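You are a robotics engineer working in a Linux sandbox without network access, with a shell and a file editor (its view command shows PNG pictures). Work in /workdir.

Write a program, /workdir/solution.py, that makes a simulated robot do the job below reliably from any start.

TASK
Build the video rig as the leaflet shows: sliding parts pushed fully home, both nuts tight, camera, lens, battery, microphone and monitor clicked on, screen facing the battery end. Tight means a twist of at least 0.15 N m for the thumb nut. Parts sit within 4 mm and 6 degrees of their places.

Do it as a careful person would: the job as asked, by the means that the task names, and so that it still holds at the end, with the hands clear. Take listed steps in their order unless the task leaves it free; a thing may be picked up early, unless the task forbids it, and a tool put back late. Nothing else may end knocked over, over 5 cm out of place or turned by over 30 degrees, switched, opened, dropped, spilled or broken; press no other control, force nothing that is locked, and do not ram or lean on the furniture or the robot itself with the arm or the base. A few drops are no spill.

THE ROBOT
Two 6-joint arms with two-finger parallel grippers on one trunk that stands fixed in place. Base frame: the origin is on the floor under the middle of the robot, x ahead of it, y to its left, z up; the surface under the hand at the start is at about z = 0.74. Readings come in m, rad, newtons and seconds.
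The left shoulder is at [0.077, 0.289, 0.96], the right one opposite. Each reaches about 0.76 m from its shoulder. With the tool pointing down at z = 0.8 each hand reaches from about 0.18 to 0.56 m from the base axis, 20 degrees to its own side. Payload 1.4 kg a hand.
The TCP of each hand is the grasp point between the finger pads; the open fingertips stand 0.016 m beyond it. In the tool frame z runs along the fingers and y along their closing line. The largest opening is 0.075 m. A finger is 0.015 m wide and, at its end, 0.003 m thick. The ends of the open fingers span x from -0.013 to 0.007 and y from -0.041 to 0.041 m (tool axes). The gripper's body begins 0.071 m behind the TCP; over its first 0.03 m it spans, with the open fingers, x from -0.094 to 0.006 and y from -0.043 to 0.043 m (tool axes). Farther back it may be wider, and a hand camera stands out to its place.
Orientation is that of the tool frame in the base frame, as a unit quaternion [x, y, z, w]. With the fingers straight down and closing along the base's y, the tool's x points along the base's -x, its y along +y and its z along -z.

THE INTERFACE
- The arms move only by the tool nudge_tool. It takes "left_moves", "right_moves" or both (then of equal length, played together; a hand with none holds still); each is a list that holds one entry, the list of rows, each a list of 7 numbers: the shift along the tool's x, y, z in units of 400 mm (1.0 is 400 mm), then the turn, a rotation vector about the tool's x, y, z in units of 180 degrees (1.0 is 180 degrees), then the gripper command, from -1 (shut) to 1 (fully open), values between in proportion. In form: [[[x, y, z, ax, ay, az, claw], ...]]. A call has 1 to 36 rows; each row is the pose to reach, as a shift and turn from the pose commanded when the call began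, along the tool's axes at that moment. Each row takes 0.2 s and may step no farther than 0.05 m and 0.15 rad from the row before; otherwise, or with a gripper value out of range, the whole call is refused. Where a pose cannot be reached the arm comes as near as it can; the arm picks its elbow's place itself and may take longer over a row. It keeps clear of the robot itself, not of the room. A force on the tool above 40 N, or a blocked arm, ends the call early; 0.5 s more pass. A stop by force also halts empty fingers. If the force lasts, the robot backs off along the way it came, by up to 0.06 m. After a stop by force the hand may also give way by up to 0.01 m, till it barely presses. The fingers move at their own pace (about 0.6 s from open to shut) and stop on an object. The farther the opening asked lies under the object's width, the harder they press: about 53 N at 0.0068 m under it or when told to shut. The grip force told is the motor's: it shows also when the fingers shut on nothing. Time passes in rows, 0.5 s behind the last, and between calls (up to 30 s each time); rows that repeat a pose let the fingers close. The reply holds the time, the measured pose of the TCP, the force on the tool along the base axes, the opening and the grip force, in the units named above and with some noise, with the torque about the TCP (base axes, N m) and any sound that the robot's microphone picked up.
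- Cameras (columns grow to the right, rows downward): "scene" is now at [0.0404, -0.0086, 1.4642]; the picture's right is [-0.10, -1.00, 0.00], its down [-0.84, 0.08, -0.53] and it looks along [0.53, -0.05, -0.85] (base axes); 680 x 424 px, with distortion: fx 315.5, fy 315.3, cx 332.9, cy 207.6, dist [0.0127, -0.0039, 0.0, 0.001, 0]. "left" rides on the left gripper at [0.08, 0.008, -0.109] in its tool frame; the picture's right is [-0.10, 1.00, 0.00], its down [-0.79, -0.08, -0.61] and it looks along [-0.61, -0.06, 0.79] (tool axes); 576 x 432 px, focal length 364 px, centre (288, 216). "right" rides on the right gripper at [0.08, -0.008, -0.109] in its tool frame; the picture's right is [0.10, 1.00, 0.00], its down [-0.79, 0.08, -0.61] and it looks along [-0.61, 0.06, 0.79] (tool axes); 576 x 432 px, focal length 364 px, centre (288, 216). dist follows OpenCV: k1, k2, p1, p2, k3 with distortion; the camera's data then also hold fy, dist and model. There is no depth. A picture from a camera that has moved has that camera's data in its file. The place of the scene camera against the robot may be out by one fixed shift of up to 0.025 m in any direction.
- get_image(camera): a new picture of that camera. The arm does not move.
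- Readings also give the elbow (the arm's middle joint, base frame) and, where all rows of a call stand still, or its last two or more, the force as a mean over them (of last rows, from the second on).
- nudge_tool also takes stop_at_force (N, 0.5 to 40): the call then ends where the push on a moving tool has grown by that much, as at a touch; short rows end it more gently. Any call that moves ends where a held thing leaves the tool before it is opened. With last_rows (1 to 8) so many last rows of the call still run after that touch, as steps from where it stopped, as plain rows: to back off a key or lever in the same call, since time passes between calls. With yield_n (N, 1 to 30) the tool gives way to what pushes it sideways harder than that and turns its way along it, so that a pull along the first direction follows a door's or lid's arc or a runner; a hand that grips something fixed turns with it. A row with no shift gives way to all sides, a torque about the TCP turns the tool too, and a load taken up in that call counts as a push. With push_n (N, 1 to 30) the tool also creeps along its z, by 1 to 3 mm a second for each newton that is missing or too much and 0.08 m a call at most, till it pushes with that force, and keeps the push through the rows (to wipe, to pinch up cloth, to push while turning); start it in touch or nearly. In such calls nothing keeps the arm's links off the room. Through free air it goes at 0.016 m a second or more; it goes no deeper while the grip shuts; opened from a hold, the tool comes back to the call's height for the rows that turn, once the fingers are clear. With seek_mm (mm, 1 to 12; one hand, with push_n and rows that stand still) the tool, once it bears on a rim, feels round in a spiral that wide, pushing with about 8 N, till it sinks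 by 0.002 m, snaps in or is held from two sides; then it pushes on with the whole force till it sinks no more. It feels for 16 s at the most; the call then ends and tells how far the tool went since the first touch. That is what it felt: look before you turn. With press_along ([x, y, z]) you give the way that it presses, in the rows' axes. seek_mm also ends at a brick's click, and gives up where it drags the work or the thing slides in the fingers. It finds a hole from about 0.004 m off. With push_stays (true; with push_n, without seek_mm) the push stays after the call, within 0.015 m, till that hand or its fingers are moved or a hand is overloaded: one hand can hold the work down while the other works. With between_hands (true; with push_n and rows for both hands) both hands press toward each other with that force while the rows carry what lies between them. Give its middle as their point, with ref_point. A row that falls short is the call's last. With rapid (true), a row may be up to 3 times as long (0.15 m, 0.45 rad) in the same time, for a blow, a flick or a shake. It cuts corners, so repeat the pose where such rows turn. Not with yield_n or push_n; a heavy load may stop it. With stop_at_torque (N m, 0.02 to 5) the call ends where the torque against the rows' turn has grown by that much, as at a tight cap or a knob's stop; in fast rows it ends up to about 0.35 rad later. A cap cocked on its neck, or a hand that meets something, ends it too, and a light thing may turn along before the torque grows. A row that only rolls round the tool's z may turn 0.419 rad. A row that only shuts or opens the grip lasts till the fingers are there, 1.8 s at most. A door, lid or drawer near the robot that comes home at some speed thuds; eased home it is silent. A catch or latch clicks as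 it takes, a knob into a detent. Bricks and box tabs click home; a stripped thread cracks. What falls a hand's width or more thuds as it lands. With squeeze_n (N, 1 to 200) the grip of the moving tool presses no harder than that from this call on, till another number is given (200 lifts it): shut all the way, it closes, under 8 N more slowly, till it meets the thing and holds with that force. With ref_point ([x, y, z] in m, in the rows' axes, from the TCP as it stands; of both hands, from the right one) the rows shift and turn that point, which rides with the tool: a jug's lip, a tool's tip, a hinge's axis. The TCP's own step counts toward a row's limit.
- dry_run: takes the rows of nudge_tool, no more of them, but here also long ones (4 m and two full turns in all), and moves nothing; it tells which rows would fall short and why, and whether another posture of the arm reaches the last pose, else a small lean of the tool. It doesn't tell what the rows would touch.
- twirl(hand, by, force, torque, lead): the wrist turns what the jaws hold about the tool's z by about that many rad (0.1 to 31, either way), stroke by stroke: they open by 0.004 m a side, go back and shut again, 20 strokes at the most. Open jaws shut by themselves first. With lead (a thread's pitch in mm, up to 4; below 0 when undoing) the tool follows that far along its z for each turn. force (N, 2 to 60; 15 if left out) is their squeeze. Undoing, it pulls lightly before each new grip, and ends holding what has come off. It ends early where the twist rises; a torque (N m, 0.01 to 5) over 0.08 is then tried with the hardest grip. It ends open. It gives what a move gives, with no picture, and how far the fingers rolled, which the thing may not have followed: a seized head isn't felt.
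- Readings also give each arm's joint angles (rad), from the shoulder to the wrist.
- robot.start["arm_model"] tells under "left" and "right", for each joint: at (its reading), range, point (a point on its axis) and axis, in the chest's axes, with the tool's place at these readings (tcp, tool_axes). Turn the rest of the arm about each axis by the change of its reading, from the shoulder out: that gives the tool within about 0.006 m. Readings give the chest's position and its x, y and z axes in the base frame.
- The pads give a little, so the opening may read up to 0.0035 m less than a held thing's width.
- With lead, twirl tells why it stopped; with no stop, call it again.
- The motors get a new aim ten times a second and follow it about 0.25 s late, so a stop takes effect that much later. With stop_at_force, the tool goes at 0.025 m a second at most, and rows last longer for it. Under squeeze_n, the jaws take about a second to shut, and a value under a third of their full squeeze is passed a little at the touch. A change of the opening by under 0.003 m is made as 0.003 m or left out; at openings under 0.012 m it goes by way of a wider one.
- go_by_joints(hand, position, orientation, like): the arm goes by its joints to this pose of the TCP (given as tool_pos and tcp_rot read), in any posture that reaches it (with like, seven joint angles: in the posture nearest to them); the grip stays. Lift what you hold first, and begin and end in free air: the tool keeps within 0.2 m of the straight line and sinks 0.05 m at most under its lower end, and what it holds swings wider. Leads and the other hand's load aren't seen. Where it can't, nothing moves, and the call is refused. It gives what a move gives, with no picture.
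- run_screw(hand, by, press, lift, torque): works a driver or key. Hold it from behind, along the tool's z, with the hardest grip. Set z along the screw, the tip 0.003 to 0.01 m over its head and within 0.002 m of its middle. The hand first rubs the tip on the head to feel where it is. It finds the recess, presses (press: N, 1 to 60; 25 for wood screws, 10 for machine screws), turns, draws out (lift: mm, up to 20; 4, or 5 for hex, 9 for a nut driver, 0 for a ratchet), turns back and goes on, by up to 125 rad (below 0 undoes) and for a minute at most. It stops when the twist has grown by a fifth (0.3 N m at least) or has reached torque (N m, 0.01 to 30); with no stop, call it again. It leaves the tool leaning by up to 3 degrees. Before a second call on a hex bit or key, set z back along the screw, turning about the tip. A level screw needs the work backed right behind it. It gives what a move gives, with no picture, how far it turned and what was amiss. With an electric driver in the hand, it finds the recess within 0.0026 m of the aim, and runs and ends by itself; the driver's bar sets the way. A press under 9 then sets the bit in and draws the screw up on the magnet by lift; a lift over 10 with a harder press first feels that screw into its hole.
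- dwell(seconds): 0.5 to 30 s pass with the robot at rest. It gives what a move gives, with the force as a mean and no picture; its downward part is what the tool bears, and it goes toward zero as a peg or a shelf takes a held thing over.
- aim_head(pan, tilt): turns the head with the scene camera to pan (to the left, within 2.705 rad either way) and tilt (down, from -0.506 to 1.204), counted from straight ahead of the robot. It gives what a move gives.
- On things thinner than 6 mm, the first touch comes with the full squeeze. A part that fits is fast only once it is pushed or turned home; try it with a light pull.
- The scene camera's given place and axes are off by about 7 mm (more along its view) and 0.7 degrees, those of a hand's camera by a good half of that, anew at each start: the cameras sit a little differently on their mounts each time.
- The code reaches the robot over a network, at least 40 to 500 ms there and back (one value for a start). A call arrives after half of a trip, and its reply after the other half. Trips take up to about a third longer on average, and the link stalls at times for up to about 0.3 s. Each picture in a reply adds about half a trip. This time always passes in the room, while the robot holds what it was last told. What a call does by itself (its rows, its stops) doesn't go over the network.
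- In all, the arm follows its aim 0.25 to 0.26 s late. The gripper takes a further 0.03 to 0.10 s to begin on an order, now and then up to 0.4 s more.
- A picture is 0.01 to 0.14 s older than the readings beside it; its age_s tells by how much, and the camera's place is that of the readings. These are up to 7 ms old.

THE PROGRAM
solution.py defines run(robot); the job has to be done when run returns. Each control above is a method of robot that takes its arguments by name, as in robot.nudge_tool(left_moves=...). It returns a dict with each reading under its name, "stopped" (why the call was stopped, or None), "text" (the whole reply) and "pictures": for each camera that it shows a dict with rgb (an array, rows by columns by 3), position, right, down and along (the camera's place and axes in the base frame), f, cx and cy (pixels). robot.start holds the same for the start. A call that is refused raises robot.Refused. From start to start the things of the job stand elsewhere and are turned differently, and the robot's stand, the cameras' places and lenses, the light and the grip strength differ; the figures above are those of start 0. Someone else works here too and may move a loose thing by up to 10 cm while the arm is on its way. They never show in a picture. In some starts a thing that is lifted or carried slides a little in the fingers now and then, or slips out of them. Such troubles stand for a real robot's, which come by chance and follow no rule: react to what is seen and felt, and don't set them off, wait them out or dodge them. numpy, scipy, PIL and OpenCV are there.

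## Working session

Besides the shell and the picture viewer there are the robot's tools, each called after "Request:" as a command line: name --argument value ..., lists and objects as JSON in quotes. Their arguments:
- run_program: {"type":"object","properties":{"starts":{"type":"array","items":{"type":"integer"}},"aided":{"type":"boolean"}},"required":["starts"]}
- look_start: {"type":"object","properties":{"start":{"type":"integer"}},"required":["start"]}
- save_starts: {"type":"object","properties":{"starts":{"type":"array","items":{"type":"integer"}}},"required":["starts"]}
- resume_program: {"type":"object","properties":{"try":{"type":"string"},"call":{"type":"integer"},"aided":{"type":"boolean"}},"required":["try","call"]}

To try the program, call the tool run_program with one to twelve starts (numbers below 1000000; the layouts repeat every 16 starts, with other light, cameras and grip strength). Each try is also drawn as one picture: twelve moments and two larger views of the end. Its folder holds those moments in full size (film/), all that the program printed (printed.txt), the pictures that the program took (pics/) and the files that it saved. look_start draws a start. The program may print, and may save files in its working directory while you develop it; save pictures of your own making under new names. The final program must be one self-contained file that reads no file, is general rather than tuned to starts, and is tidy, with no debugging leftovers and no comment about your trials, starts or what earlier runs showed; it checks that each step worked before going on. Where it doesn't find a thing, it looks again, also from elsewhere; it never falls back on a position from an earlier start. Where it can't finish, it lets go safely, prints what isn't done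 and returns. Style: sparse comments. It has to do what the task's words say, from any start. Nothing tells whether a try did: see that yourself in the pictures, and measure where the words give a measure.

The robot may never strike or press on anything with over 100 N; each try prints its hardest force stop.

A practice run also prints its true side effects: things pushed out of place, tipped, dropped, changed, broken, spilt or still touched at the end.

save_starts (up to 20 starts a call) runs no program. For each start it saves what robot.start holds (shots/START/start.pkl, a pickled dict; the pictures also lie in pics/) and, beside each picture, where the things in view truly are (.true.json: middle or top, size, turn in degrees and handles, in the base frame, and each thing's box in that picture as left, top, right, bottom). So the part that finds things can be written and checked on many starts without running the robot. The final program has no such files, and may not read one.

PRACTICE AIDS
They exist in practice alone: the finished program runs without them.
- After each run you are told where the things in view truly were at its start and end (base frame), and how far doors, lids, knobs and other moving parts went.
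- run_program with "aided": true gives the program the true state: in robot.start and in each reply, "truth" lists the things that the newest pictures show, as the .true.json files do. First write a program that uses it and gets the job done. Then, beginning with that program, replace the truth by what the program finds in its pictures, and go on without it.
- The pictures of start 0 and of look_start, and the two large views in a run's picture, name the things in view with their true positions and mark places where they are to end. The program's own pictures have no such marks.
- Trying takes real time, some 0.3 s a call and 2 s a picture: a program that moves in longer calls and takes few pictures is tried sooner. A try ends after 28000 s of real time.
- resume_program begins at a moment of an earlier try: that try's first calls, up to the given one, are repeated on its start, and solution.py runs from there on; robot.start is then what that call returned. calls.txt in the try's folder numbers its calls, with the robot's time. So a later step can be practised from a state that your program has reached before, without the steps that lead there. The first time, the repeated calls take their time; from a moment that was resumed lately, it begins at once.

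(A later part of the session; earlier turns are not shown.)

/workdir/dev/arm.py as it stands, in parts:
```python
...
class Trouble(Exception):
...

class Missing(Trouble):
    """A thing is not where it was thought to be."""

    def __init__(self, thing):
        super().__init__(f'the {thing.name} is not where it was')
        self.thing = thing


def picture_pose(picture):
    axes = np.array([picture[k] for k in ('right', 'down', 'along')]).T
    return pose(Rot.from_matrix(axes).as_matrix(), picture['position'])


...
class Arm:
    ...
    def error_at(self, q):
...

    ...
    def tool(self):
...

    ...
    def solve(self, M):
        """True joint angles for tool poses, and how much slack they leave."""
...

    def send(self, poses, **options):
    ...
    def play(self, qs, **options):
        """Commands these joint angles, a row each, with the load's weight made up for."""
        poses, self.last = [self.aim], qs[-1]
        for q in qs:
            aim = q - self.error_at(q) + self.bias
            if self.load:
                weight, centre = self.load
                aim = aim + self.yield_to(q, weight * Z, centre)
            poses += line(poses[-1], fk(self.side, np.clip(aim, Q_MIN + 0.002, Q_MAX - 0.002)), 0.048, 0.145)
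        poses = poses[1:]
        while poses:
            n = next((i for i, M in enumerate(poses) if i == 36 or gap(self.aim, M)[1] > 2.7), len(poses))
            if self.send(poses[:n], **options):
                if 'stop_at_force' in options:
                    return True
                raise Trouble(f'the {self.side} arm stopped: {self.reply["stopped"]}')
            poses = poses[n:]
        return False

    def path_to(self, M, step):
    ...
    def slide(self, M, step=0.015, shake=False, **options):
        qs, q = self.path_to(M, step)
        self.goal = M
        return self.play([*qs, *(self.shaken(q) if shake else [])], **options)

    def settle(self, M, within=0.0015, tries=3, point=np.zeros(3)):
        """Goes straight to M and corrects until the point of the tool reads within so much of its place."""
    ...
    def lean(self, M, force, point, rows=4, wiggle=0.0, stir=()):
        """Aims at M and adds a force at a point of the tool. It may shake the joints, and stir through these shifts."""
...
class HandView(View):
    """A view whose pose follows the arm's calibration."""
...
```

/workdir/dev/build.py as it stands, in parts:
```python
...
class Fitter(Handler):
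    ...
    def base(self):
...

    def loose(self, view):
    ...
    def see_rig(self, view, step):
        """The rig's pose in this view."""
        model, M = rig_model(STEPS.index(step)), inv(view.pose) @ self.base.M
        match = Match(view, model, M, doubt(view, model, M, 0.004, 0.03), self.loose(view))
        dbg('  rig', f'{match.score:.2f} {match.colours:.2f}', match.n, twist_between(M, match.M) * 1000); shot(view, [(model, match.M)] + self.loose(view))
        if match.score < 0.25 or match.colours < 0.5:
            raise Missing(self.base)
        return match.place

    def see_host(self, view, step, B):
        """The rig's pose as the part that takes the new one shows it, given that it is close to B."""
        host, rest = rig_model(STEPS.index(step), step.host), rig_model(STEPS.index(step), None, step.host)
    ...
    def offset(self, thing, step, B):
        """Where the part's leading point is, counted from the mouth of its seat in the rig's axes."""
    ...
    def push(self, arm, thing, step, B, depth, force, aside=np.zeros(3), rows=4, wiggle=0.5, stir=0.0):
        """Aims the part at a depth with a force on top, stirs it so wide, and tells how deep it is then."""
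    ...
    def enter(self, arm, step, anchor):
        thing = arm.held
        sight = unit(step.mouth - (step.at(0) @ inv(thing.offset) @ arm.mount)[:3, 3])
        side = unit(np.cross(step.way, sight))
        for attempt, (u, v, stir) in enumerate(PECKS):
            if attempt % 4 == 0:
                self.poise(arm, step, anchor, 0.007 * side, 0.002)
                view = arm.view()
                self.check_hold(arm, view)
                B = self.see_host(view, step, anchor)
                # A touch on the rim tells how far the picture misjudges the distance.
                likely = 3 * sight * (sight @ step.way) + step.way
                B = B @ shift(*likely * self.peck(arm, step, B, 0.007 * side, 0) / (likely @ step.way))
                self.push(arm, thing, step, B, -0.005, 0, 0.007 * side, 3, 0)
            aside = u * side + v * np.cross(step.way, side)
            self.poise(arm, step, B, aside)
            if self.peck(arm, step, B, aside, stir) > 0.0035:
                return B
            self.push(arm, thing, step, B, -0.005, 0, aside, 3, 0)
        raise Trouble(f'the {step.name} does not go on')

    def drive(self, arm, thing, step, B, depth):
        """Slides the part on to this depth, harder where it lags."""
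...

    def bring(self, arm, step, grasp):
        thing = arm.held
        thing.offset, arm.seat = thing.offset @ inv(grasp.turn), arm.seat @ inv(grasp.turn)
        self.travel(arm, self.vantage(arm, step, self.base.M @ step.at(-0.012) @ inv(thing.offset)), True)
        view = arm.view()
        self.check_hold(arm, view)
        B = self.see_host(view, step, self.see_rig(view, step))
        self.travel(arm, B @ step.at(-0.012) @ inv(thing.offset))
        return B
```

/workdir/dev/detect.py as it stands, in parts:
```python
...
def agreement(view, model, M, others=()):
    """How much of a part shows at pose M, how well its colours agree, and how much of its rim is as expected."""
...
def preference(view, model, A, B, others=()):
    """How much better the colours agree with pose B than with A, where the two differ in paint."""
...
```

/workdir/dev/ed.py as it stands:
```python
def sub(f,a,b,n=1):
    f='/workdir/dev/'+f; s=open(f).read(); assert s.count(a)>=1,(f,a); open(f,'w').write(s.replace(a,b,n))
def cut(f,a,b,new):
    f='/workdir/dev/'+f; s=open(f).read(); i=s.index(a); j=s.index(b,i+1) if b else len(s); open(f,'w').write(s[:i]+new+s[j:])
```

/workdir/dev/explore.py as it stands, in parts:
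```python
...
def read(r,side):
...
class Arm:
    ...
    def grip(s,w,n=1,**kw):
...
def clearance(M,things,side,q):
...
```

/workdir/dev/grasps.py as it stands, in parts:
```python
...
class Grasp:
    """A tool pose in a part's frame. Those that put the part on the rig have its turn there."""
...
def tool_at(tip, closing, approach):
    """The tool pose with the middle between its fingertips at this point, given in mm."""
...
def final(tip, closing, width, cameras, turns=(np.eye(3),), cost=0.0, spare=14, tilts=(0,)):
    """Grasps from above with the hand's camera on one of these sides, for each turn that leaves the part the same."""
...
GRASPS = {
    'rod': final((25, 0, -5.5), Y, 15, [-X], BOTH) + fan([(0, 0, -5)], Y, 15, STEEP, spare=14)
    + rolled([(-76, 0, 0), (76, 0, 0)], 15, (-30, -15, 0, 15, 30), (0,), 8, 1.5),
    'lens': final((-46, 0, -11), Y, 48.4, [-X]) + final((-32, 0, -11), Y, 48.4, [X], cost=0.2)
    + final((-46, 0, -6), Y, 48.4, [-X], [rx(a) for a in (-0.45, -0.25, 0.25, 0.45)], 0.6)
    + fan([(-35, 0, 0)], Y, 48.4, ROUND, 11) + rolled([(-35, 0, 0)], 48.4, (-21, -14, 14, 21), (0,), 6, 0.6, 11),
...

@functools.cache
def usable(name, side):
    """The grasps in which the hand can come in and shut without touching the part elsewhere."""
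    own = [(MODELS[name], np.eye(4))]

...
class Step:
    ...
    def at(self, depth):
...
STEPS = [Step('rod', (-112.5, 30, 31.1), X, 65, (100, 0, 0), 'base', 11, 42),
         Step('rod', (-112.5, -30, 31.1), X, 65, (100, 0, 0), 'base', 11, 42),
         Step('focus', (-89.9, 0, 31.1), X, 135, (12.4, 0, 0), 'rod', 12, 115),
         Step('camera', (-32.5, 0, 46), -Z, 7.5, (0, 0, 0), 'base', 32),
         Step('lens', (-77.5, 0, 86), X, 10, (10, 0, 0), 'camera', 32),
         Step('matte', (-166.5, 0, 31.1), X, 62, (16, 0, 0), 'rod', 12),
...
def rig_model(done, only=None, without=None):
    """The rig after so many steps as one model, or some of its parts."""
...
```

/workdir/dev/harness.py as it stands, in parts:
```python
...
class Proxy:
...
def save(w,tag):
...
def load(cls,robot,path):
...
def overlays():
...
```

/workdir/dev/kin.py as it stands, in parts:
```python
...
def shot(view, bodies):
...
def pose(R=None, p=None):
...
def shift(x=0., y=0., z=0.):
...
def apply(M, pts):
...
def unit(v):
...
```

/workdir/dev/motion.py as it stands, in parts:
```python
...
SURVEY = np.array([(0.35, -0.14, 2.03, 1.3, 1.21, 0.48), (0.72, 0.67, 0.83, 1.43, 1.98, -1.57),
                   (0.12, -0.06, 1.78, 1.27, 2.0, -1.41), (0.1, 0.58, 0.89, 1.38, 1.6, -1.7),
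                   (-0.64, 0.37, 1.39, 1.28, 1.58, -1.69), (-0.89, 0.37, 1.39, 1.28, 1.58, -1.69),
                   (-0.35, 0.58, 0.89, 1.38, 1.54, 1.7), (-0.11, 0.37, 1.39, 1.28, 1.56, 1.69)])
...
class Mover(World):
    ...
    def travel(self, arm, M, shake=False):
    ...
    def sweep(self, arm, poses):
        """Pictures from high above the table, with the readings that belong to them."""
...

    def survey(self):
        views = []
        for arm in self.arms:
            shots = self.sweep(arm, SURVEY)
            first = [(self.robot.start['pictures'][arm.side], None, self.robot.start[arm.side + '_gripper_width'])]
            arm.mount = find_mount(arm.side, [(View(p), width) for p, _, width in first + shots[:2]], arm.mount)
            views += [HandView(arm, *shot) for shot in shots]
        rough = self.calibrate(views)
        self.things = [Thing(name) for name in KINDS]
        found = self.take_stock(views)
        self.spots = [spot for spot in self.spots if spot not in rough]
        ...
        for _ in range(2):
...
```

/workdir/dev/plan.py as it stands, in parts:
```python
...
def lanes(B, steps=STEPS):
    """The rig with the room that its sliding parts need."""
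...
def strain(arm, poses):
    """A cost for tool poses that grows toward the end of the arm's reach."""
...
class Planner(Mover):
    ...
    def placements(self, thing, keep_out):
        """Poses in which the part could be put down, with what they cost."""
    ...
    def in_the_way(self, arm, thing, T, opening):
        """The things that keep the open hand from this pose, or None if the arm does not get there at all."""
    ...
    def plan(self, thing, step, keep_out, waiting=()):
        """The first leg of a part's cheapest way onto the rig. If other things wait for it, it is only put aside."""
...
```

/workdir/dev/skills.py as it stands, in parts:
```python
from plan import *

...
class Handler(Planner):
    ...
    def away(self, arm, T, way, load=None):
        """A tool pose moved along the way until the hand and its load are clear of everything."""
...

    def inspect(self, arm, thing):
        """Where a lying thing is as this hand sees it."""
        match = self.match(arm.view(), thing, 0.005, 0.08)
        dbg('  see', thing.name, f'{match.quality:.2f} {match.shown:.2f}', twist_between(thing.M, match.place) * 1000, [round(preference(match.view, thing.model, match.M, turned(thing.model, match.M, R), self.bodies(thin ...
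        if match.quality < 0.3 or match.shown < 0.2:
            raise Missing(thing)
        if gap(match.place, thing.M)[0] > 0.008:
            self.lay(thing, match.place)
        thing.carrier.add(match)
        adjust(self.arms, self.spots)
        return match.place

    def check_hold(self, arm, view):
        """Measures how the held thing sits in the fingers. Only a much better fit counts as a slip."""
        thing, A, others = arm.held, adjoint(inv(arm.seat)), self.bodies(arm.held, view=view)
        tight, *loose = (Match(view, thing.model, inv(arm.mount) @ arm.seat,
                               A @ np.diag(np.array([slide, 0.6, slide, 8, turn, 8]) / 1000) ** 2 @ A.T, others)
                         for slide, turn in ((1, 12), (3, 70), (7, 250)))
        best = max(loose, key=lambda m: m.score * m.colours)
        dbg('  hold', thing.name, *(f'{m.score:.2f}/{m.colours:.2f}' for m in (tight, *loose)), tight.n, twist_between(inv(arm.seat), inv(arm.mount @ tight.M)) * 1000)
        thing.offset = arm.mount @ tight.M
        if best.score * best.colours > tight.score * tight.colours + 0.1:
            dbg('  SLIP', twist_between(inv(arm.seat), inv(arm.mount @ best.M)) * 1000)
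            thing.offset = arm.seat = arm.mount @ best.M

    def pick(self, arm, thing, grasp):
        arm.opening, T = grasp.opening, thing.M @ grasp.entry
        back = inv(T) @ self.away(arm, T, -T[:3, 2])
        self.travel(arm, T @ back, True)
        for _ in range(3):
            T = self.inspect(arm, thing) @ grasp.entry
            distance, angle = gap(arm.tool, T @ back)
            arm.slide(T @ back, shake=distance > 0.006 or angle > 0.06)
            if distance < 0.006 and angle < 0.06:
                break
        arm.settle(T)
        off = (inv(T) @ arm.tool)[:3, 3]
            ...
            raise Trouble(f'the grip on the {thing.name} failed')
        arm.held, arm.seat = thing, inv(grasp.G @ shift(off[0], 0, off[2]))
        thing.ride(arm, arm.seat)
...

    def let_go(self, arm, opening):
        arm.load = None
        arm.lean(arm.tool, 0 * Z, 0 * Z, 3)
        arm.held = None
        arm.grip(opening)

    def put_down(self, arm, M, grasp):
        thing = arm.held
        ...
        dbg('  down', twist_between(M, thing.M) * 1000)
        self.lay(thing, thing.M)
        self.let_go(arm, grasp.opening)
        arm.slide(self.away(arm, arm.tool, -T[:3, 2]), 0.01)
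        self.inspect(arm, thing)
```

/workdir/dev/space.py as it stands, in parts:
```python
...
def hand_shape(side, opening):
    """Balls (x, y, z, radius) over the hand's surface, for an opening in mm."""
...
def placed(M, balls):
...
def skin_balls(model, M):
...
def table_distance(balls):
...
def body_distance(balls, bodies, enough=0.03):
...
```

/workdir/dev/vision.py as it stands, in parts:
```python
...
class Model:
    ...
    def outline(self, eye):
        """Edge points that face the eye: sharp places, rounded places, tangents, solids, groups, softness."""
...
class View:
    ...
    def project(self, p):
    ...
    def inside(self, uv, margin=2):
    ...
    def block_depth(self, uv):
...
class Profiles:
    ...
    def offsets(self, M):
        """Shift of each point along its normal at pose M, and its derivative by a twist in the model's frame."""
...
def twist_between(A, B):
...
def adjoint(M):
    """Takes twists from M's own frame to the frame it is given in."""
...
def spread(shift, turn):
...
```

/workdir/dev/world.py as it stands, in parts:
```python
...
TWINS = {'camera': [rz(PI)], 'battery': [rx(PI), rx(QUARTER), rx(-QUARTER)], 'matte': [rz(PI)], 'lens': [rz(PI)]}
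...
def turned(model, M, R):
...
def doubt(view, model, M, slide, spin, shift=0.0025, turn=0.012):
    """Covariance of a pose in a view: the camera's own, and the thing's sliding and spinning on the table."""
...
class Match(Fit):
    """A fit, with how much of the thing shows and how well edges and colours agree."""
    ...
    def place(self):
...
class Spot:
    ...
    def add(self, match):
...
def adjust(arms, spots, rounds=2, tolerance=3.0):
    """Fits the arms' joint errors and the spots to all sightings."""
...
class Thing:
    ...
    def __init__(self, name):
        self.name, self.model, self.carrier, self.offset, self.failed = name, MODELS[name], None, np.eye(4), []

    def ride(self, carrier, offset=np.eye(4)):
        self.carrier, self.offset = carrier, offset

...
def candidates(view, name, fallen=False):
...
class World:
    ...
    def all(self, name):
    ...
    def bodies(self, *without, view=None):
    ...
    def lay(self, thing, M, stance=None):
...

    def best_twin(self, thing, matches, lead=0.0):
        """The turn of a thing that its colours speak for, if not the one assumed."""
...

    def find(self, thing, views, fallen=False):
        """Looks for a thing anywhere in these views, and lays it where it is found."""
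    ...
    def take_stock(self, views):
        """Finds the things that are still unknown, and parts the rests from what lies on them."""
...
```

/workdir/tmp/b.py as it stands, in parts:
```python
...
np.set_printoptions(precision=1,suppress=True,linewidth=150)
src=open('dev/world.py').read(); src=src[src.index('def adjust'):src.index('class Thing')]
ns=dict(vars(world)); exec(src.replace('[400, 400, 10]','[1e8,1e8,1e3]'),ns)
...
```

Request:
resume_program --try "023_start4" --call 38

```text
start 4: the program ran to its end; ended at 328 s after 109 calls; force stops 0; side effects: wj focus is still touched; picture: runs/028_start4/film.png
truly, at the start (base frame, m): rig base middle [0.379, 0.08, 0.769], turned -85.0 degrees; support rod middle [0.238, 0.434, 0.759], turned 155.0 degrees; support rod middle [0.284, 0.413, 0.759], turned 155.0 degrees; focus unit middle [0.463, 0.334, 0.774], turned 43.0 degrees; matte box middle [0.241, 0.656, 0.794], turned -69.0 degrees; filter frame middle [0.507, 0.586, 0.795], turned -81.0 degrees; top plate middle [0.557, -0.323, 0.749], turned 98.0 degrees; box camera middle [0.292, -0.359, 0.769], turned -19.0 degrees; camera lens middle [0.236, 0.152, 0.77], turned 151.0 degrees; rig battery middle [0.409, -0.087, 0.756], turned 19.0 degrees; thumb nut middle [0.271, -0.077, 0.748], turned 29.0 degrees; thumb nut middle [0.23, 0.034, 0.748], turned -156.0 degrees; camera microphone middle [0.284, -0.245, 0.755], turned 0.0 degrees; camera monitor middle [0.644, -0.128, 0.752], turned -172.0 degrees; lens rest middle [0.24, 0.155, 0.746], turned -119.0 degrees; rod rest middle [0.261, 0.424, 0.749], turned -115.0 degrees
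truly, at the end (base frame, m): rig base middle [0.379, 0.08, 0.769], turned -85.0 degrees; support rod middle [0.399, 0.195, 0.773], turned 76.0 degrees; support rod middle [0.339, 0.189, 0.773], turned 16.0 degrees; focus unit middle [0.354, 0.192, 0.795], turned -84.0 degrees; matte box middle [0.241, 0.656, 0.794], turned -69.0 degrees; top plate middle [0.557, -0.323, 0.749], turned 98.0 degrees; box camera middle [0.292, -0.359, 0.769], turned -19.0 degrees; camera lens middle [0.236, 0.152, 0.77], turned 151.0 degrees; rig battery middle [0.409, -0.087, 0.756], turned 19.0 degrees; thumb nut middle [0.271, -0.077, 0.748], turned 29.0 degrees; thumb nut middle [0.23, 0.034, 0.748], turned -156.0 degrees; camera microphone middle [0.284, -0.245, 0.755], turned 0.0 degrees; camera monitor middle [0.644, -0.128, 0.752], turned -172.0 degrees; lens rest middle [0.24, 0.155, 0.746], turned -119.0 degrees; rod rest middle [0.262, 0.423, 0.749], turned -115.0 degrees; leaflet middle [0.706, 0.186, 0.873], turned -91.0 degrees
 -0.6 -2.9] []
  see rod 0.56 0.56 [-0.1 -0.3  0.1 -0.2  0.7 -0.4] []
  grip rod 13.7 15.0 [0.8 0.1 0.2]
  weight 1.8
  hold rod 0.93/0.91 0.92/0.91 0.88/0.91 111 [ 0.   0.4  0.1 -0.7 -0.  -0.2]
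  vantage [(np.float64(1.01), (-0.06, 0, 0.05)), (np.float64(1.11), (-0.06, -0.05, 0.05))] [np.float64(1.15), np.float64(1.74)]
  hold rod 0.89/0.93 0.91/0.93 0.92/0.93 112 [ 0.   0.3  0.1 -0.5  0.5 -0.6]
  rig 0.73 0.90 631 [ 2.8 -2.9  2.3 -2.6 -6.7  7.9]
    [ov3]
  host 0.72 425 [-0.3 -0.   0.3 -1.   1.5 -2.4]
    [ov4]
  hold rod 0.63/0.87 0.66/0.91 0.66/0.91 111 [ 0.   0.3  0.1 -0.5  3.3 -3.8]
  host 0.78 145 [-0.8 -0.2 -0.2 -0.5 -0.2 -1.8]
    [ov5]
  push 5.0 3 [ 3.3  6.3 -0.4] [-4.2  6.6  0.8] [-4.   1.3 -0.5]
  push -5.0 0 [-5.1  7.9 -1.3] [ 0.3 11.8  1.6] [ 0.2 -0.4 -0.6]
  push 2.0 2 [ 6.1 -0.7  2. ] [ -2.6 -22.3   1.2] [ 0.9  1.6 -2.4]
  push 5.0 3 [ 8.9 -1.5  2.2] [-10.4 -21.5  -3.1] [-2.4  0.6 -1.6]
  push 28.9 2 [32.8 -1.4  2.6] [ -4.4 -19.3  -6.6] [-0.4 -1.9 -2.7]
  push 42.0 2 [45.4 -1.8  2.6] [ -7.6 -22.3  -4. ] [-3.   0.5 -3. ]
True
  push 65.0 2 [67.  -2.1  3.6] [ -8.2 -19.7  -2.2] [-1.8 -1.6  0.2]
  push 65.0 11 [69.5 -1.8  4.4] [-17.3 -20.9  -4.3] [-7.6  3.3 -2.1]
[ck rod1 call 116]
focus
  see focus 0.69 0.80 [-1.4  1.8 -0.1 -0.2 -2.1  1. ] []
  grip focus 24.5 24.8 [-0.   0.2  0.6]
  weight 1.5
  hold focus 0.74/0.95 0.74/0.95 0.74/0.95 248 [-0.4  0.2  0.2  3.6 -0.8 -7.3]
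  vantage [(np.float64(1.23), (0, -0.1, 0.05)), (np.float64(1.55), (-0.06, -0.1, 0.05))] [np.float64(1.68), np.float64(1.99)]
  hold focus 0.70/0.95 0.71/0.94 0.70/0.95 250 [-0.3  0.2  0.2  1.9  0.7 -5. ]
  rig 0.68 0.94 700 [  0.5  -4.5   2.1 -15.5 -12.1   2.3]
    [ov6]
  host 0.70 229 [ 0.1 -0.1  0.3 -0.3 -1.6 -0.3]
    [ov7]
  hold focus 0.69/0.96 0.69/0.96 0.69/0.96 248 [-0.3  0.2  0.2  2.3 -0.2 -6.1]
  host 0.73 227 [-0.8  0.2  0.5  0.5  1.6 -2.8]
    [ov8]
  push 5.0 3 [-2.6  6.1  0.8] [-4.2 27.2  4.4] [-5.   0.7 -0.6]
  push -5.0 0 [-6.9  5.1 -0.9] [-7.7 23.1 -2.4] [ 1.1  5.3 -3. ]
  push 2.0 2 [6.6 1.6 3.1] [ 10.9 -20.4   7.5] [-1.1 -0.3 -1.6]
  push 5.0 3 [14.7  1.1  2.9] [ 10.3 -36.6  13.2] [-0.7 -4.6 -1.9]
  push 34.7 2 [37.4  1.   2.7] [  6.2 -10.7   6.9] [-0.8  3.7 -3.3]
  push 56.8 2 [58.7  0.5  1.7] [ 7.8 -4.6  7. ] [-1.3 -4.2 -2.9]
  push 78.1 2 [79.4  0.8  1.6] [ 4.8 -4.6  9.2] [-1.2 -0.5 -3.2]
  push 98.8 2 [100.6   0.5   1. ] [ 3.7 -2.7  3.4] [-1.6 -2.7 -3.2]
  push 115.0 2 [116.5   0.5   0.6] [ 5.5 -9.5  9.8] [-3.1 -3.3 -3.3]
True
[ck focusin call 147]
```

```bash
cd /workdir; python dev/mont.py tmp/m.png 2 0.7 1 runs/028_start4/ov006.jpg runs/028_start4/ov008.jpg
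```

```text
(no output)
```

View /workdir/tmp/m.png

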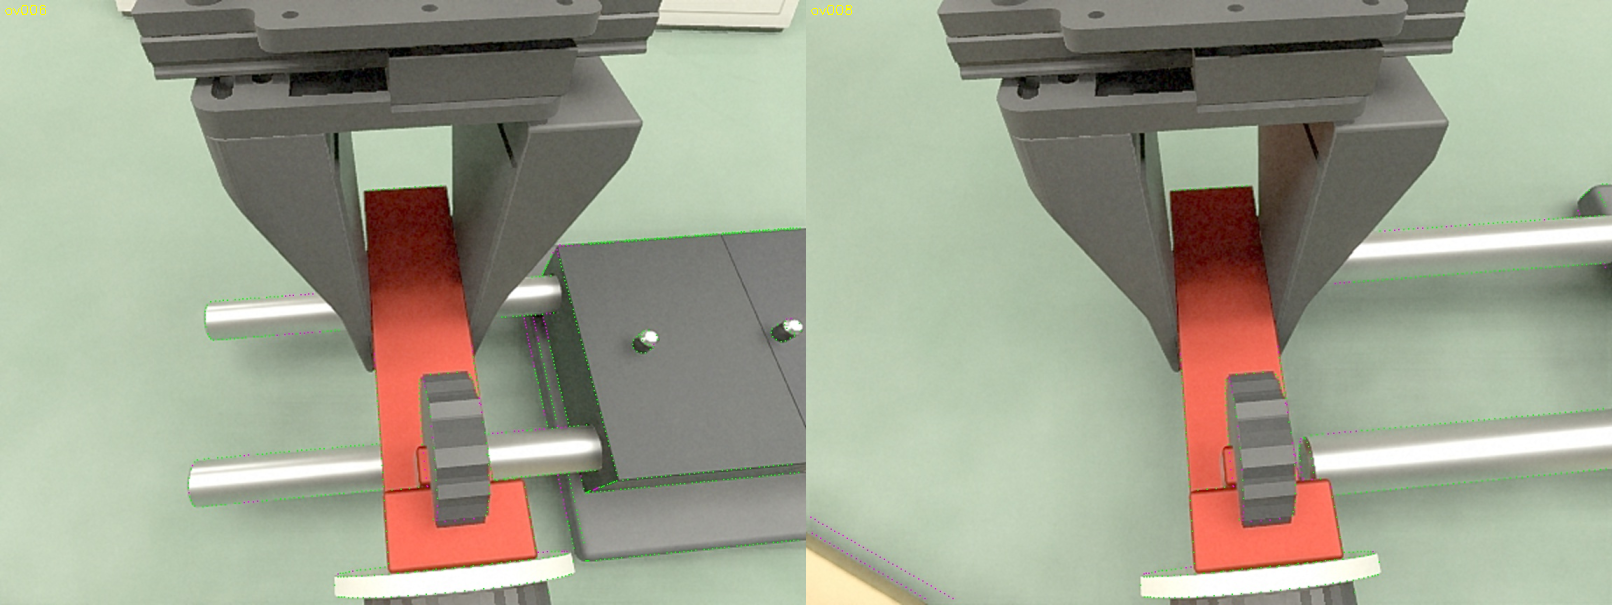

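```bash
cd /workdir/dev; python - <<'E'
from ed import *
sub('build.py',"""        side = unit(np.cross(step.way, sight))
""","""        hand = placed(step.at(0) @ inv(thing.offset), hand_shape(arm.side, round(1000 * arm.width)))
        side = max(pm(unit(np.cross(step.way, sight))),
                   key=lambda s: body_distance(hand, [(rig_model(STEPS.index(step)), shift(*-0.007 * s))]))
""")
sub('grasps.py',"""

@functools.cache
def usable""","""
# Grasps with which a part that is on the rig is pushed the rest of its way. The focus unit is shoved with shut fingers.
ONWARD = {'rod': final((-5, 0, -5.5), Y, 15, [-X, X], spare=12) + final((-50, 0, -5.5), Y, 15, [-X, X], cost=0.3, spare=12),
          'focus': [Grasp(tool_at((-22.5, 0, -2), Y, -Z) @ pose(rz(0)), 0, 0.2, 0, np.eye(4))] * 0
          + [Grasp(tool_at((-15.5, 0, 2), s * ry(-tilt) @ X, ry(-tilt) @ -Z), 0, tilt, 0, np.eye(4))
             for s in (1, -1) for tilt in (0.17, 0.3)] + final((-21.7, 0, -2), Y, 0, [X], cost=0.3, spare=0)}


@functools.cache
def usable""")
sub('grasps.py',"""[Grasp(tool_at((-22.5, 0, -2), Y, -Z) @ pose(rz(0)), 0, 0.2, 0, np.eye(4))] * 0
          + ""","")
E
cat > job.py <<'E'
from build import *


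class Builder(Fitter):
    """Takes the leaflet's steps."""

    def release(self, arm, thing, step, B, depth, opening):
        self.push(arm, thing, step, B, depth, 0)
        self.let_go(arm, opening)
        thing.ride(self.base, step.at(depth))
        arm.slide(self.away(arm, arm.tool, -arm.tool[:3, 2]), 0.01)

    def see_fitted(self, arm, thing, step):
        """Measures how deep a part sits on the rig. Returns that and the rig's pose as this hand sees it."""
        view, model = arm.view(), rig_model(STEPS.index(step))
        M, others = inv(view.pose) @ self.base.M, self.loose(view)
        rig = Fit(view, model, M, doubt(view, model, M, 0.003, 0.02), [(thing.model, M @ thing.offset)] + others)
        A, way = adjoint(inv(thing.offset)), 0.006 * np.r_[step.way, 0, 0, 0]
        cov = A @ rig.cov @ A.T + spread(0.0004, 0.008) + np.outer(way, way)
        part = Match(view, thing.model, rig.M @ thing.offset, cov, [(model, rig.M)] + others)
        twist = twist_between(rig.M @ thing.offset, part.M)
        depth = self.offset(thing, step, self.base.M) @ step.way + 0.006 * way @ np.linalg.solve(cov, twist)
        dbg('  fitted', f'{rig.score:.2f}', rig.n, f'{part.score:.2f} {part.colours:.2f} {part.shown:.2f} depth {depth * 1000:.1f} of {step.depth * 1000}', twist * 1000); shot(view, [(model, rig.M), (thing.model, part.M)])
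        if part.score * part.colours < 0.3:
            raise Missing(thing)
        thing.ride(self.base, step.at(min(depth, step.depth)))
        return depth, part.place @ inv(thing.offset)

    def snap(self, arm, step, B):
        for force in (6, 10, 14, 18, 22, 26, 30):
            self.push(arm, arm.held, step, B, step.depth, force, rows=3, wiggle=0.3)

    def push_on(self, thing, step):
        """Pushes a part that is on the rig the rest of its way."""
        B, rig = self.base.M, [(rig_model(STEPS.index(step)), self.base.M)]
        options = []
        for arm, g in itertools.product(self.arms, ONWARD.get(step.name) or GRASPS[step.name]):
            if g.turn is not None:
                T = np.array([shift(z=LIFT) @ thing.M, thing.M, B @ step.place]) @ g.turn @ g.G
                cost = g.cost + strain(arm, T).max() + 0.1 * np.abs(arm.solve(T[0])[0] - arm.q).sum()
                if np.isfinite(cost) and self.clearance(arm, arm.solve(T[2])[0], rig, g.width + 0.006) > 0.0005:
                    options.append((cost, arm, g))
        if not options:
            raise Trouble(f'the {step.name} is out of reach')
        _, arm, g = min(options, key=lambda o: o[0])
        G = shift(*-0.008 * step.way * (not g.width)) @ g.turn @ g.G
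        arm.opening = g.opening
        self.travel(arm, self.away(arm, thing.M @ G, -(thing.M @ G)[:3, 2]), True)
        depth, B = self.see_fitted(arm, thing, step)
        arm.settle(B @ thing.offset @ G)
        arm.grip(0)
        thing.ride(arm, inv(arm.tool) @ B @ thing.offset if g.width else inv(g.G))
        self.drive(arm, thing, step, B, step.depth)
        self.push(arm, thing, step, B, step.depth, step.force)
        if not g.width:
            self.push(arm, thing, step, B, step.depth - 0.008, 0)
        self.release(arm, thing, step, B, step.depth, g.opening)

    def fit(self, arm, step, grasp):
        thing = arm.held
        B = self.enter(arm, step, self.bring(arm, step, grasp))
        self.drive(arm, thing, step, B, step.held)
        if step.clicks:
            self.snap(arm, step, B)
        elif step.held == step.depth:
            self.push(arm, thing, step, B, step.depth, step.force)
        self.release(arm, thing, step, B, step.held, grasp.opening)
        if step.held < step.depth:
            self.push_on(thing, step)
        self.see_fitted(arm, thing, step)

    def take_step(self, step):
        keep_out = outline(lanes(self.site, STEPS[STEPS.index(step):]))
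        for _ in range(6):
            leg = min((self.plan(t, step, keep_out) for t in self.all(step.name) if t.lying), key=lambda l: l.cost)
            dbg(step.name, leg.thing.name, leg.arm.side, round(leg.cost, 1), leg.place is not None and leg.place[:3, 3] * 1000)
            self.pick(leg.arm, leg.thing, leg.grasp)
            if leg.place is None:
                return self.fit(leg.arm, step, leg.grasp)
            self.put_down(leg.arm, leg.place, leg.grasp)
E
cat > /workdir/solution.py <<'E'
import sys; sys.path.insert(0,'/workdir/dev')
from harness import *
from job import *
def run(robot):
    w=load(Builder,robot,'/workdir/runs/028_start4/ck_rod1.pkl'); overlays()
    for step in STEPS[2:4]:
        w.take_step(step); save(w,f'{STEPS.index(step)}')
E
```

```text
(no output)
```

Request:
resume_program --try "028_start4" --call 116

```text
start 4: the program crashed; ended at 277 s after 11 calls; force stops 0; side effects: none; picture: runs/029_start4/film.png
truly, at the start (base frame, m): rig base middle [0.379, 0.08, 0.769], turned -85.0 degrees; support rod middle [0.238, 0.434, 0.759], turned 155.0 degrees; support rod middle [0.284, 0.413, 0.759], turned 155.0 degrees; focus unit middle [0.463, 0.334, 0.774], turned 43.0 degrees; matte box middle [0.241, 0.656, 0.794], turned -69.0 degrees; filter frame middle [0.507, 0.586, 0.795], turned -81.0 degrees; top plate middle [0.557, -0.323, 0.749], turned 98.0 degrees; box camera middle [0.292, -0.359, 0.769], turned -19.0 degrees; camera lens middle [0.236, 0.152, 0.77], turned 151.0 degrees; rig battery middle [0.409, -0.087, 0.756], turned 19.0 degrees; thumb nut middle [0.271, -0.077, 0.748], turned 29.0 degrees; thumb nut middle [0.23, 0.034, 0.748], turned -156.0 degrees; camera microphone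 middle [0.284, -0.245, 0.755], turned 0.0 degrees; camera monitor middle [0.644, -0.128, 0.752], turned -172.0 degrees; lens rest middle [0.24, 0.155, 0.746], turned -119.0 degrees; rod rest middle [0.261, 0.424, 0.749], turned -115.0 degrees
truly, at the end (base frame, m): rig base middle [0.379, 0.08, 0.769], turned -85.0 degrees; support rod middle [0.399, 0.195, 0.771], turned -91.0 degrees; support rod middle [0.328, 0.254, 0.754], turned -85.0 degrees; focus unit middle [0.438, 0.314, 0.774], turned 23.0 degrees; matte box middle [0.241, 0.656, 0.794], turned -69.0 degrees; filter frame middle [0.507, 0.586, 0.795], turned -81.0 degrees; top plate middle [0.557, -0.323, 0.749], turned 98.0 degrees; box camera middle [0.292, -0.359, 0.769], turned -19.0 degrees; camera lens middle [0.236, 0.152, 0.77], turned 151.0 degrees; rig battery middle [0.409, -0.087, 0.756], turned 19.0 degrees; thumb nut middle [0.271, -0.077, 0.748], turned 29.0 degrees; thumb nut middle [0.23, 0.034, 0.748], turned -156.0 degrees; camera microphone middle [0.284, -0.245, 0.755], turned 0.0 degrees; camera monitor middle [0.644, -0.128, 0.752], turned -172.0 degrees; rod rest middle [0.262, 0.423, 0.749], turned -115.0 degrees; lens rest middle [0.24, 0.155, 0.746], turned -119.0 degrees
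focus focus left 0.9 False
  see focus 0.69 0.80 [-1.2  1.5  0.  -1.8 -1.1  0.1] []
  grip focus 24.5 24.8 [-0.4 -0.2  0.7]
  weight 1.6
  hold focus 0.75/0.94 0.75/0.94 0.75/0.94 245 [ -0.4   0.2   0.   -0.7  -1.9 -11.5]
  vantage [(np.float64(1.22), (0, -0.1, 0.05)), (np.float64(1.56), (-0.06, -0.1, 0.05))] [np.float64(1.69), np.float64(1.99)]
Traceback (most recent call last):
  File "solution.py", line 7, in run
    w.take_step(step); save(w,f'{STEPS.index(step)}')
    ~~~~~~~~~~~^^^^^^
  File "/workdir/dev/job.py", line 79, in take_step
    return self.fit(leg.arm, step, leg.grasp)
           ~~~~~~~~^^^^^^^^^^^^^^^^^^^^^^^^^^
  File "/workdir/dev/job.py", line 61, in fit
    B = self.enter(arm, step, self.bring(arm, step, grasp))
                              ~~~~~~~~~~^^^^^^^^^^^^^^^^^^
  File "/workdir/dev/build.py", line 113, in bring
    self.travel(arm, self.vantage(arm, step, self.base.M @ step.at(-0.012) @ inv(thing.offset)), True)
    ~~~~~~~~~~~^^^^^^^^^^^^^^^^^^^^^^^^^^^^^^^^^^^^^^^^^^^^^^^^^^^^^^^^^^^^^^^^^^^^^^^^^^^^^^^^^^^^^^^
  File "/workdir/dev/motion.py", line 83, in travel
    self.move(arm, q, shake)
    ~~~~~~~~~^^^^^^^^^^^^^^^
  File "/workdir/dev/motion.py", line 70, in move
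    arm.play([*self.route(arm, arm.q, q), *(arm.shaken(q) if shake else [])])
    ~~~~~~~~^^^^^^^^^^^^^^^^^^^^^^^^^^^^^^^^^^^^^^^^^^^^^^^^^^^^^^^^^^^^^^^^^
  File "/workdir/dev/arm.py", line 128, in play
    raise Trouble(f'the {self.side} arm stopped: {self.reply["stopped"]}')
arm.Trouble: the left arm stopped: stopped in row 8 (left hand): the held thing left the tool; the commanded pose is now the measured one
```

```bash
cd /workdir/dev
python - <<'E'
from ed import *
# arm: a lost load is told apart from other stops
sub('arm.py',"""                if 'stop_at_force' in options:
                    return True
                raise Trouble(f'the {self.side} arm stopped: {self.reply["stopped"]}')
            poses = poses[n:]
        return False
""","""                raise Trouble(f'the {self.side} arm {self.reply["stopped"]}')
            poses = poses[n:]
""")
sub('arm.py',"        return self.play([*qs, *(self.shaken","        self.play([*qs, *(self.shaken")
# looking for things again
sub('motion.py',"""            views += [HandView(arm, *shot) for shot in shots]
        rough""","""            views += [HandView(arm, *shot) for shot in shots]
            arm.bare = views[-1]
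        rough""")
cut('motion.py',"""                for arm in self.arms:
                    more =""","                found = self.take_stock(views)","""                views += self.look_everywhere()
""")
sub('motion.py',"    def survey(self):",'''    def look_from(self, arm, poses):
        arm.opening = 0
        return [HandView(arm, *shot) for shot in self.sweep(arm, poses)]

    def look_everywhere(self):
        poses = SURVEY + RNG.uniform(-1, 1, SURVEY.shape) * [0.2, 0.05, 0.05, 0.1, 0.2, 0.25]
        return [view for arm in self.arms for view in self.look_from(arm, poses)]

    def look_around(self, centre, count=3):
        """Views that between them show the table around a point more than once."""
        points = np.r_[centre[:2], TABLE + 0.02] + RNG.normal(size=(150, 3)) * [0.08, 0.08, 0]
        options, seen, chosen = [], np.zeros(len(points)), []
        for arm in self.arms:
            for q in RNG.uniform((-1, -0.3, 0.8, 1.1, 1.2, -1.8), (1.1, 0.8, 2.2, 1.43, 1.95, 1.8), (500, 6)):
                T = arm.at(q + arm.error_at(q))
                P = apply(inv(T @ arm.mount), points)
                if T[2, 3] > TABLE + 0.15 and P[:, 2].min() > 0.05:
                    uv = arm.bare.project(P)
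                    shown = arm.bare.inside(uv, 25) & (arm.bare.block_depth(uv) > 1)
                    options.append((arm, q, shown / np.maximum(np.linalg.norm(P, axis=1), 0.33)))
        while options and len(chosen) < count:
            arm, q, shown = options.pop(np.argmax([o[2] @ 0.7 ** seen - 40 * sum(
                np.abs(o[1] - q).max() < 0.6 or o[0] is not arm for arm, q in chosen) for o in options]))
            if self.clearance(arm, q + arm.error_at(q), self.bodies()) > 0.028:
                chosen.append((arm, q))
                seen += shown
        return [view for arm, q in chosen for view in self.look_from(arm, [q])]

    def search(self, thing):
        """Finds a thing that has left its place, and whatever else has moved around there."""
        views, centre, old = [], thing.centre, thing.carrier
        for attempt in range(4):
            thing.carrier = old
            views += self.look_everywhere() if attempt % 2 else self.look_around(centre)
            thing.carrier = None
            others = [(t, t.carrier) for t in self.things if t.lying and self.gone(t, views)]
            for other, _ in others:
                other.carrier = None
            for other, spot in others:
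                dbg('  also moved', other.name)
                if not self.find(other, views, True):
                    other.carrier = spot
            if self.find(thing, views, True):
                dbg('  found', thing.name, thing.centre * 1000, 'was', centre * 1000, thing.M[2, :3])
                return candidates.cache_clear()
        thing.carrier = old
        raise Trouble(f'the {thing.name} is nowhere to be seen')

    def survey(self):''')
sub('world.py',"    def best_twin(",'''    def gone(self, thing, views):
        """Whether these views show that a thing is no longer in its place."""
        looks = [agreement(v, thing.model, inv(v.pose) @ thing.M, self.bodies(thing, view=v))[:2] + (v,) for v in views
                 if 0.08 < apply(inv(v.pose), thing.centre)[2] < 0.55]
        looks = [(colours, view) for shown, colours, view in looks if shown > 0.55]
        if not looks or max(colours for colours, _ in looks) > 0.6:
            return False
        matches = [self.match(view, thing, 0.006, 0.08) for _, view in looks]
        return all(m.quality < 0.22 and m.shown > 0.4 for m in matches)

    def best_twin(''')
sub('world.py',"""        self.name, self.model, self.carrier, self.offset, self.failed = name, MODELS[name], None, np.eye(4), []
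""","""        self.name, self.model, self.carrier, self.offset = name, MODELS[name], None, np.eye(4)
        self.failed, self.astray = [], False
""")
sub('world.py',"        self.carrier, self.offset = carrier, offset","        self.carrier, self.offset, self.astray = carrier, offset, False")
cut('arm.py','class Missing','def picture_pose','''class Missing(Trouble):
    """A thing is not where it was thought to be, and has to be looked for."""

    def __init__(self, thing):
        super().__init__(f'the {thing.name} is not where it was')
        thing.astray = True


''')
cut('skills.py',"    def inspect(","    def pick(",'''    def inspect(self, arm, thing):
        """Where a lying thing is as this hand sees it."""
        match = self.match(arm.view(), thing, 0.005, 0.08)
        if match.quality < 0.45:
            match = max(match, self.match(match.view, thing, 0.012, 0.2), key=lambda m: m.quality)
        dbg('  see', thing.name, f'{match.quality:.2f} {match.shown:.2f}', twist_between(thing.M, match.place) * 1000, [round(float(preference(match.view, thing.model, match.M, turned(thing.model, match.M, R), self.bodies(thing, view=match.view))), 3) for R in TWINS.get(thing.name, [])]); match.quality < 0.5 and shot(match.view, [(thing.model, match.M)] + self.bodies(thing, view=match.view))
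        if match.quality < 0.3 or match.shown < 0.2:
            raise Missing(thing)
        R = self.best_twin(thing, [match], 0.02)
        if R is not None:
            self.lay(thing, turned(thing.model, match.place, R))
            raise Trouble(f'the {thing.name} lies the other way round')
        if gap(match.place, thing.M)[0] > 0.008:
            self.lay(thing, match.place)
        thing.carrier.add(match)
        adjust(self.arms, self.spots)
        for other in self.things:
            if other.lying and self.gone(other, [match.view]):
                raise Missing(other)
        return match.place

    def check_hold(self, arm, view):
        """Measures how the held thing sits in the fingers. Only a clearly different and better fit counts as a slip."""
        thing, A, others = arm.held, adjoint(inv(arm.seat)), self.bodies(arm.held, view=view)
        tight, *loose = (Match(view, thing.model, inv(arm.mount) @ arm.seat,
                               A @ np.diag(np.array([slide, 0.6, slide, 8, turn, 8]) / 1000) ** 2 @ A.T, others)
                         for slide, turn in ((1, 12), (3, 70), (7, 250)))
        best = max(loose, key=lambda m: m.score * m.colours)
        dbg('  hold', thing.name, *(f'{m.score:.2f}/{m.colours:.2f}' for m in (tight, *loose)), tight.n, twist_between(inv(arm.seat), inv(arm.mount @ tight.M)) * 1000); tight.score < 0.5 and shot(view, [(thing.model, tight.M)])
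        thing.offset = arm.mount @ tight.M
        if best.score * best.colours > tight.score * tight.colours + 0.05:
            if np.percentile(np.abs(best.edges.offsets(tight.M)[0] - best.edges.offsets(best.M)[0]), 95) > 2.5:
                dbg('  SLIP', twist_between(inv(arm.seat), inv(arm.mount @ best.M)) * 1000); shot(view, [(thing.model, best.M)])
                thing.offset = arm.seat = arm.mount @ best.M

''')
sub('skills.py',"""        arm.opening, T = grasp.opening, thing.M @ grasp.entry
""","""        arm.opening, arm.grasp, T = grasp.opening, grasp, thing.M @ grasp.entry
""")
sub('skills.py',"""        arm.held, arm.seat = thing, inv""","""        arm.held, arm.origin, arm.seat = thing, thing.M, inv""")
s=open('skills.py').read()
s+='''
    def set_free(self, arm, keep_out):
        """After a trouble: gets the hand into free air, and puts down what it still holds."""
        thing = arm.held
        if thing:
            arm.send([arm.aim] * 3)
            if arm.width < max(arm.grasp.width - 0.008, 0.003):
                dbg('  LOST', thing.name, thing.centre * 1000)
                self.lay(thing, thing.M)
                arm.held, arm.load, thing.astray = None, None, True
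        load = skin_balls(thing.model, thing.offset) if arm.held else None
        arm.goal = arm.tool
        with contextlib.suppress(Trouble):
            arm.slide(self.away(arm, arm.tool, Z if arm.held else unit(Z - arm.tool[:3, 2]), load), 0.01)
        if arm.held:
            places = [(arm.origin, 0)] + self.placements(thing, keep_out)
            costs = strain(arm, np.array([M for M, _ in places]) @ inv(thing.offset)) + [cost for _, cost in places]
            for k in np.argsort(costs)[:np.isfinite(costs).sum()]:
                T = places[k][0] @ inv(thing.offset)
                low = table_distance(placed(T, hand_shape(arm.side, round(1000 * arm.grasp.opening))))
                if low > -0.002 and self.in_the_way(arm, thing, T, arm.grasp.opening) == []:
                    return self.put_down(arm, places[k][0])
            self.put_down(arm, arm.origin)
'''
s=s.replace("def put_down(self, arm, M, grasp):","def put_down(self, arm, M):").replace("self.let_go(arm, grasp.opening)","self.let_go(arm, arm.grasp.opening)").replace("from plan import *","import contextlib\nfrom plan import *")
open('skills.py','w').write(s)
sub('build.py',"""    def bring(self, arm, step, grasp):
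        thing = arm.held
        thing.offset, arm.seat = thing.offset @ inv(grasp.turn), arm.seat @ inv(grasp.turn)
""","""    def bring(self, arm, step):
        thing = arm.held
        thing.offset, arm.seat, arm.origin = (M @ inv(arm.grasp.turn) for M in (thing.offset, arm.seat, arm.origin))
""")
sub('build.py',"""            raise Missing(self.base)
""","""            raise Missing(self.base)
        self.lay(self.base, match.place)
        self.base.carrier.add(match)
        adjust(self.arms, self.spots)
""")
cut('job.py',"    def fit(self",None,'''    def fit(self, arm, step):
        thing = arm.held
        B = self.enter(arm, step, self.bring(arm, step))
        try:
            self.drive(arm, thing, step, B, step.held)
            if step.clicks:
                self.snap(arm, step, B)
            elif step.held == step.depth:
                self.push(arm, thing, step, B, step.depth, step.force)
        finally:
            self.release(arm, thing, step, B, arm.grasp.opening)

    def advance(self, step, keep_out):
        """Does what comes next for this step, and tells whether the step is done then."""
        for thing in self.things:
            if thing.astray:
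                self.search(thing)
        thing = next((t for t in self.all(step.name) if t.carrier is self.base and t not in self.done), None)
        if thing:
            arm = self.push_on(thing, step)
        else:
            leg = min((self.plan(t, step, keep_out) for t in self.all(step.name) if t.lying), key=lambda l: l.cost)
            arm, thing = leg.arm, leg.thing
            if not arm:
                thing.astray = True
                raise Trouble(f'there is no way to take the {thing.name}')
            dbg(step.name, thing.name, arm.side, round(leg.cost, 1), leg.place is not None and leg.place[:3, 3] * 1000)
            thing.failed.append((arm.side, leg.grasp.G.tobytes()))
            self.pick(arm, thing, leg.grasp)
            self.fit(arm, step) if leg.place is None else self.put_down(arm, leg.place)
            thing.failed.pop()
            if leg.place is not None or step.held < step.depth:
                return False
        if self.see_fitted(arm, thing, step)[0] < step.depth - 0.003:
            raise Trouble(f'the {step.name} is not home')
        thing.ride(self.base, step.place)
        self.done.append(thing)
        return True

    def take_step(self, step):
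        keep_out, troubles = outline(lanes(self.site, STEPS[STEPS.index(step):])), []
        for _ in range(24):
            try:
                for arm in self.arms:
                    if troubles and troubles[-1] and not arm.parked:
                        self.set_free(arm, keep_out)
                if self.advance(step, keep_out):
                    return
                troubles.append(None)
            except Trouble as trouble:
                dbg('TROUBLE', trouble)
                troubles.append(trouble)
                if sum(map(bool, troubles)) > 3:
                    raise
        raise Trouble(f'the {step.name} takes too many tries')
''')
cut('job.py',"    def release(","    def see_fitted",'''    def release(self, arm, thing, step, B, opening):
        depth = min(self.offset(thing, step, B) @ step.way, step.depth)
        with contextlib.suppress(Trouble):
            self.push(arm, thing, step, B, depth - 0.008 * (not opening), 0)
        thing.ride(self.base, step.at(depth))
        self.let_go(arm, opening)
        arm.slide(self.away(arm, arm.tool, -arm.tool[:3, 2]), 0.01)

''')
sub('job.py',"""        if not g.width:
            self.push(arm, thing, step, B, step.depth - 0.008, 0)
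        self.release(arm, thing, step, B, step.depth, g.opening)
""","""        self.release(arm, thing, step, B, g.opening)
        return arm
""")
sub('job.py',"""            raise Missing(thing)
""","""            self.lay(thing, thing.M)
            raise Missing(thing)
""")
sub('skills.py',"""        arm.load = None
        arm.lean(arm.tool, 0 * Z, 0 * Z, 3)
        arm.held = None
""","""        arm.held = arm.load = None
        with contextlib.suppress(Trouble):
            arm.lean(arm.tool, 0 * Z, 0 * Z, 3)
""")
E
cat > /workdir/solution.py <<'E'
import sys; sys.path.insert(0,'/workdir/dev')
from harness import *
from job import *
def run(robot):
    w=Builder(Proxy(robot)); overlays(); w.survey(); w.site=w.base.M; w.done=[]; save(w,'survey')
    t=time.time()
    for step in STEPS[:9]:
        w.take_step(step); print('DONE',step.name,w.robot.n,round(time.time()-t))
E
```

```text
(no output)
```

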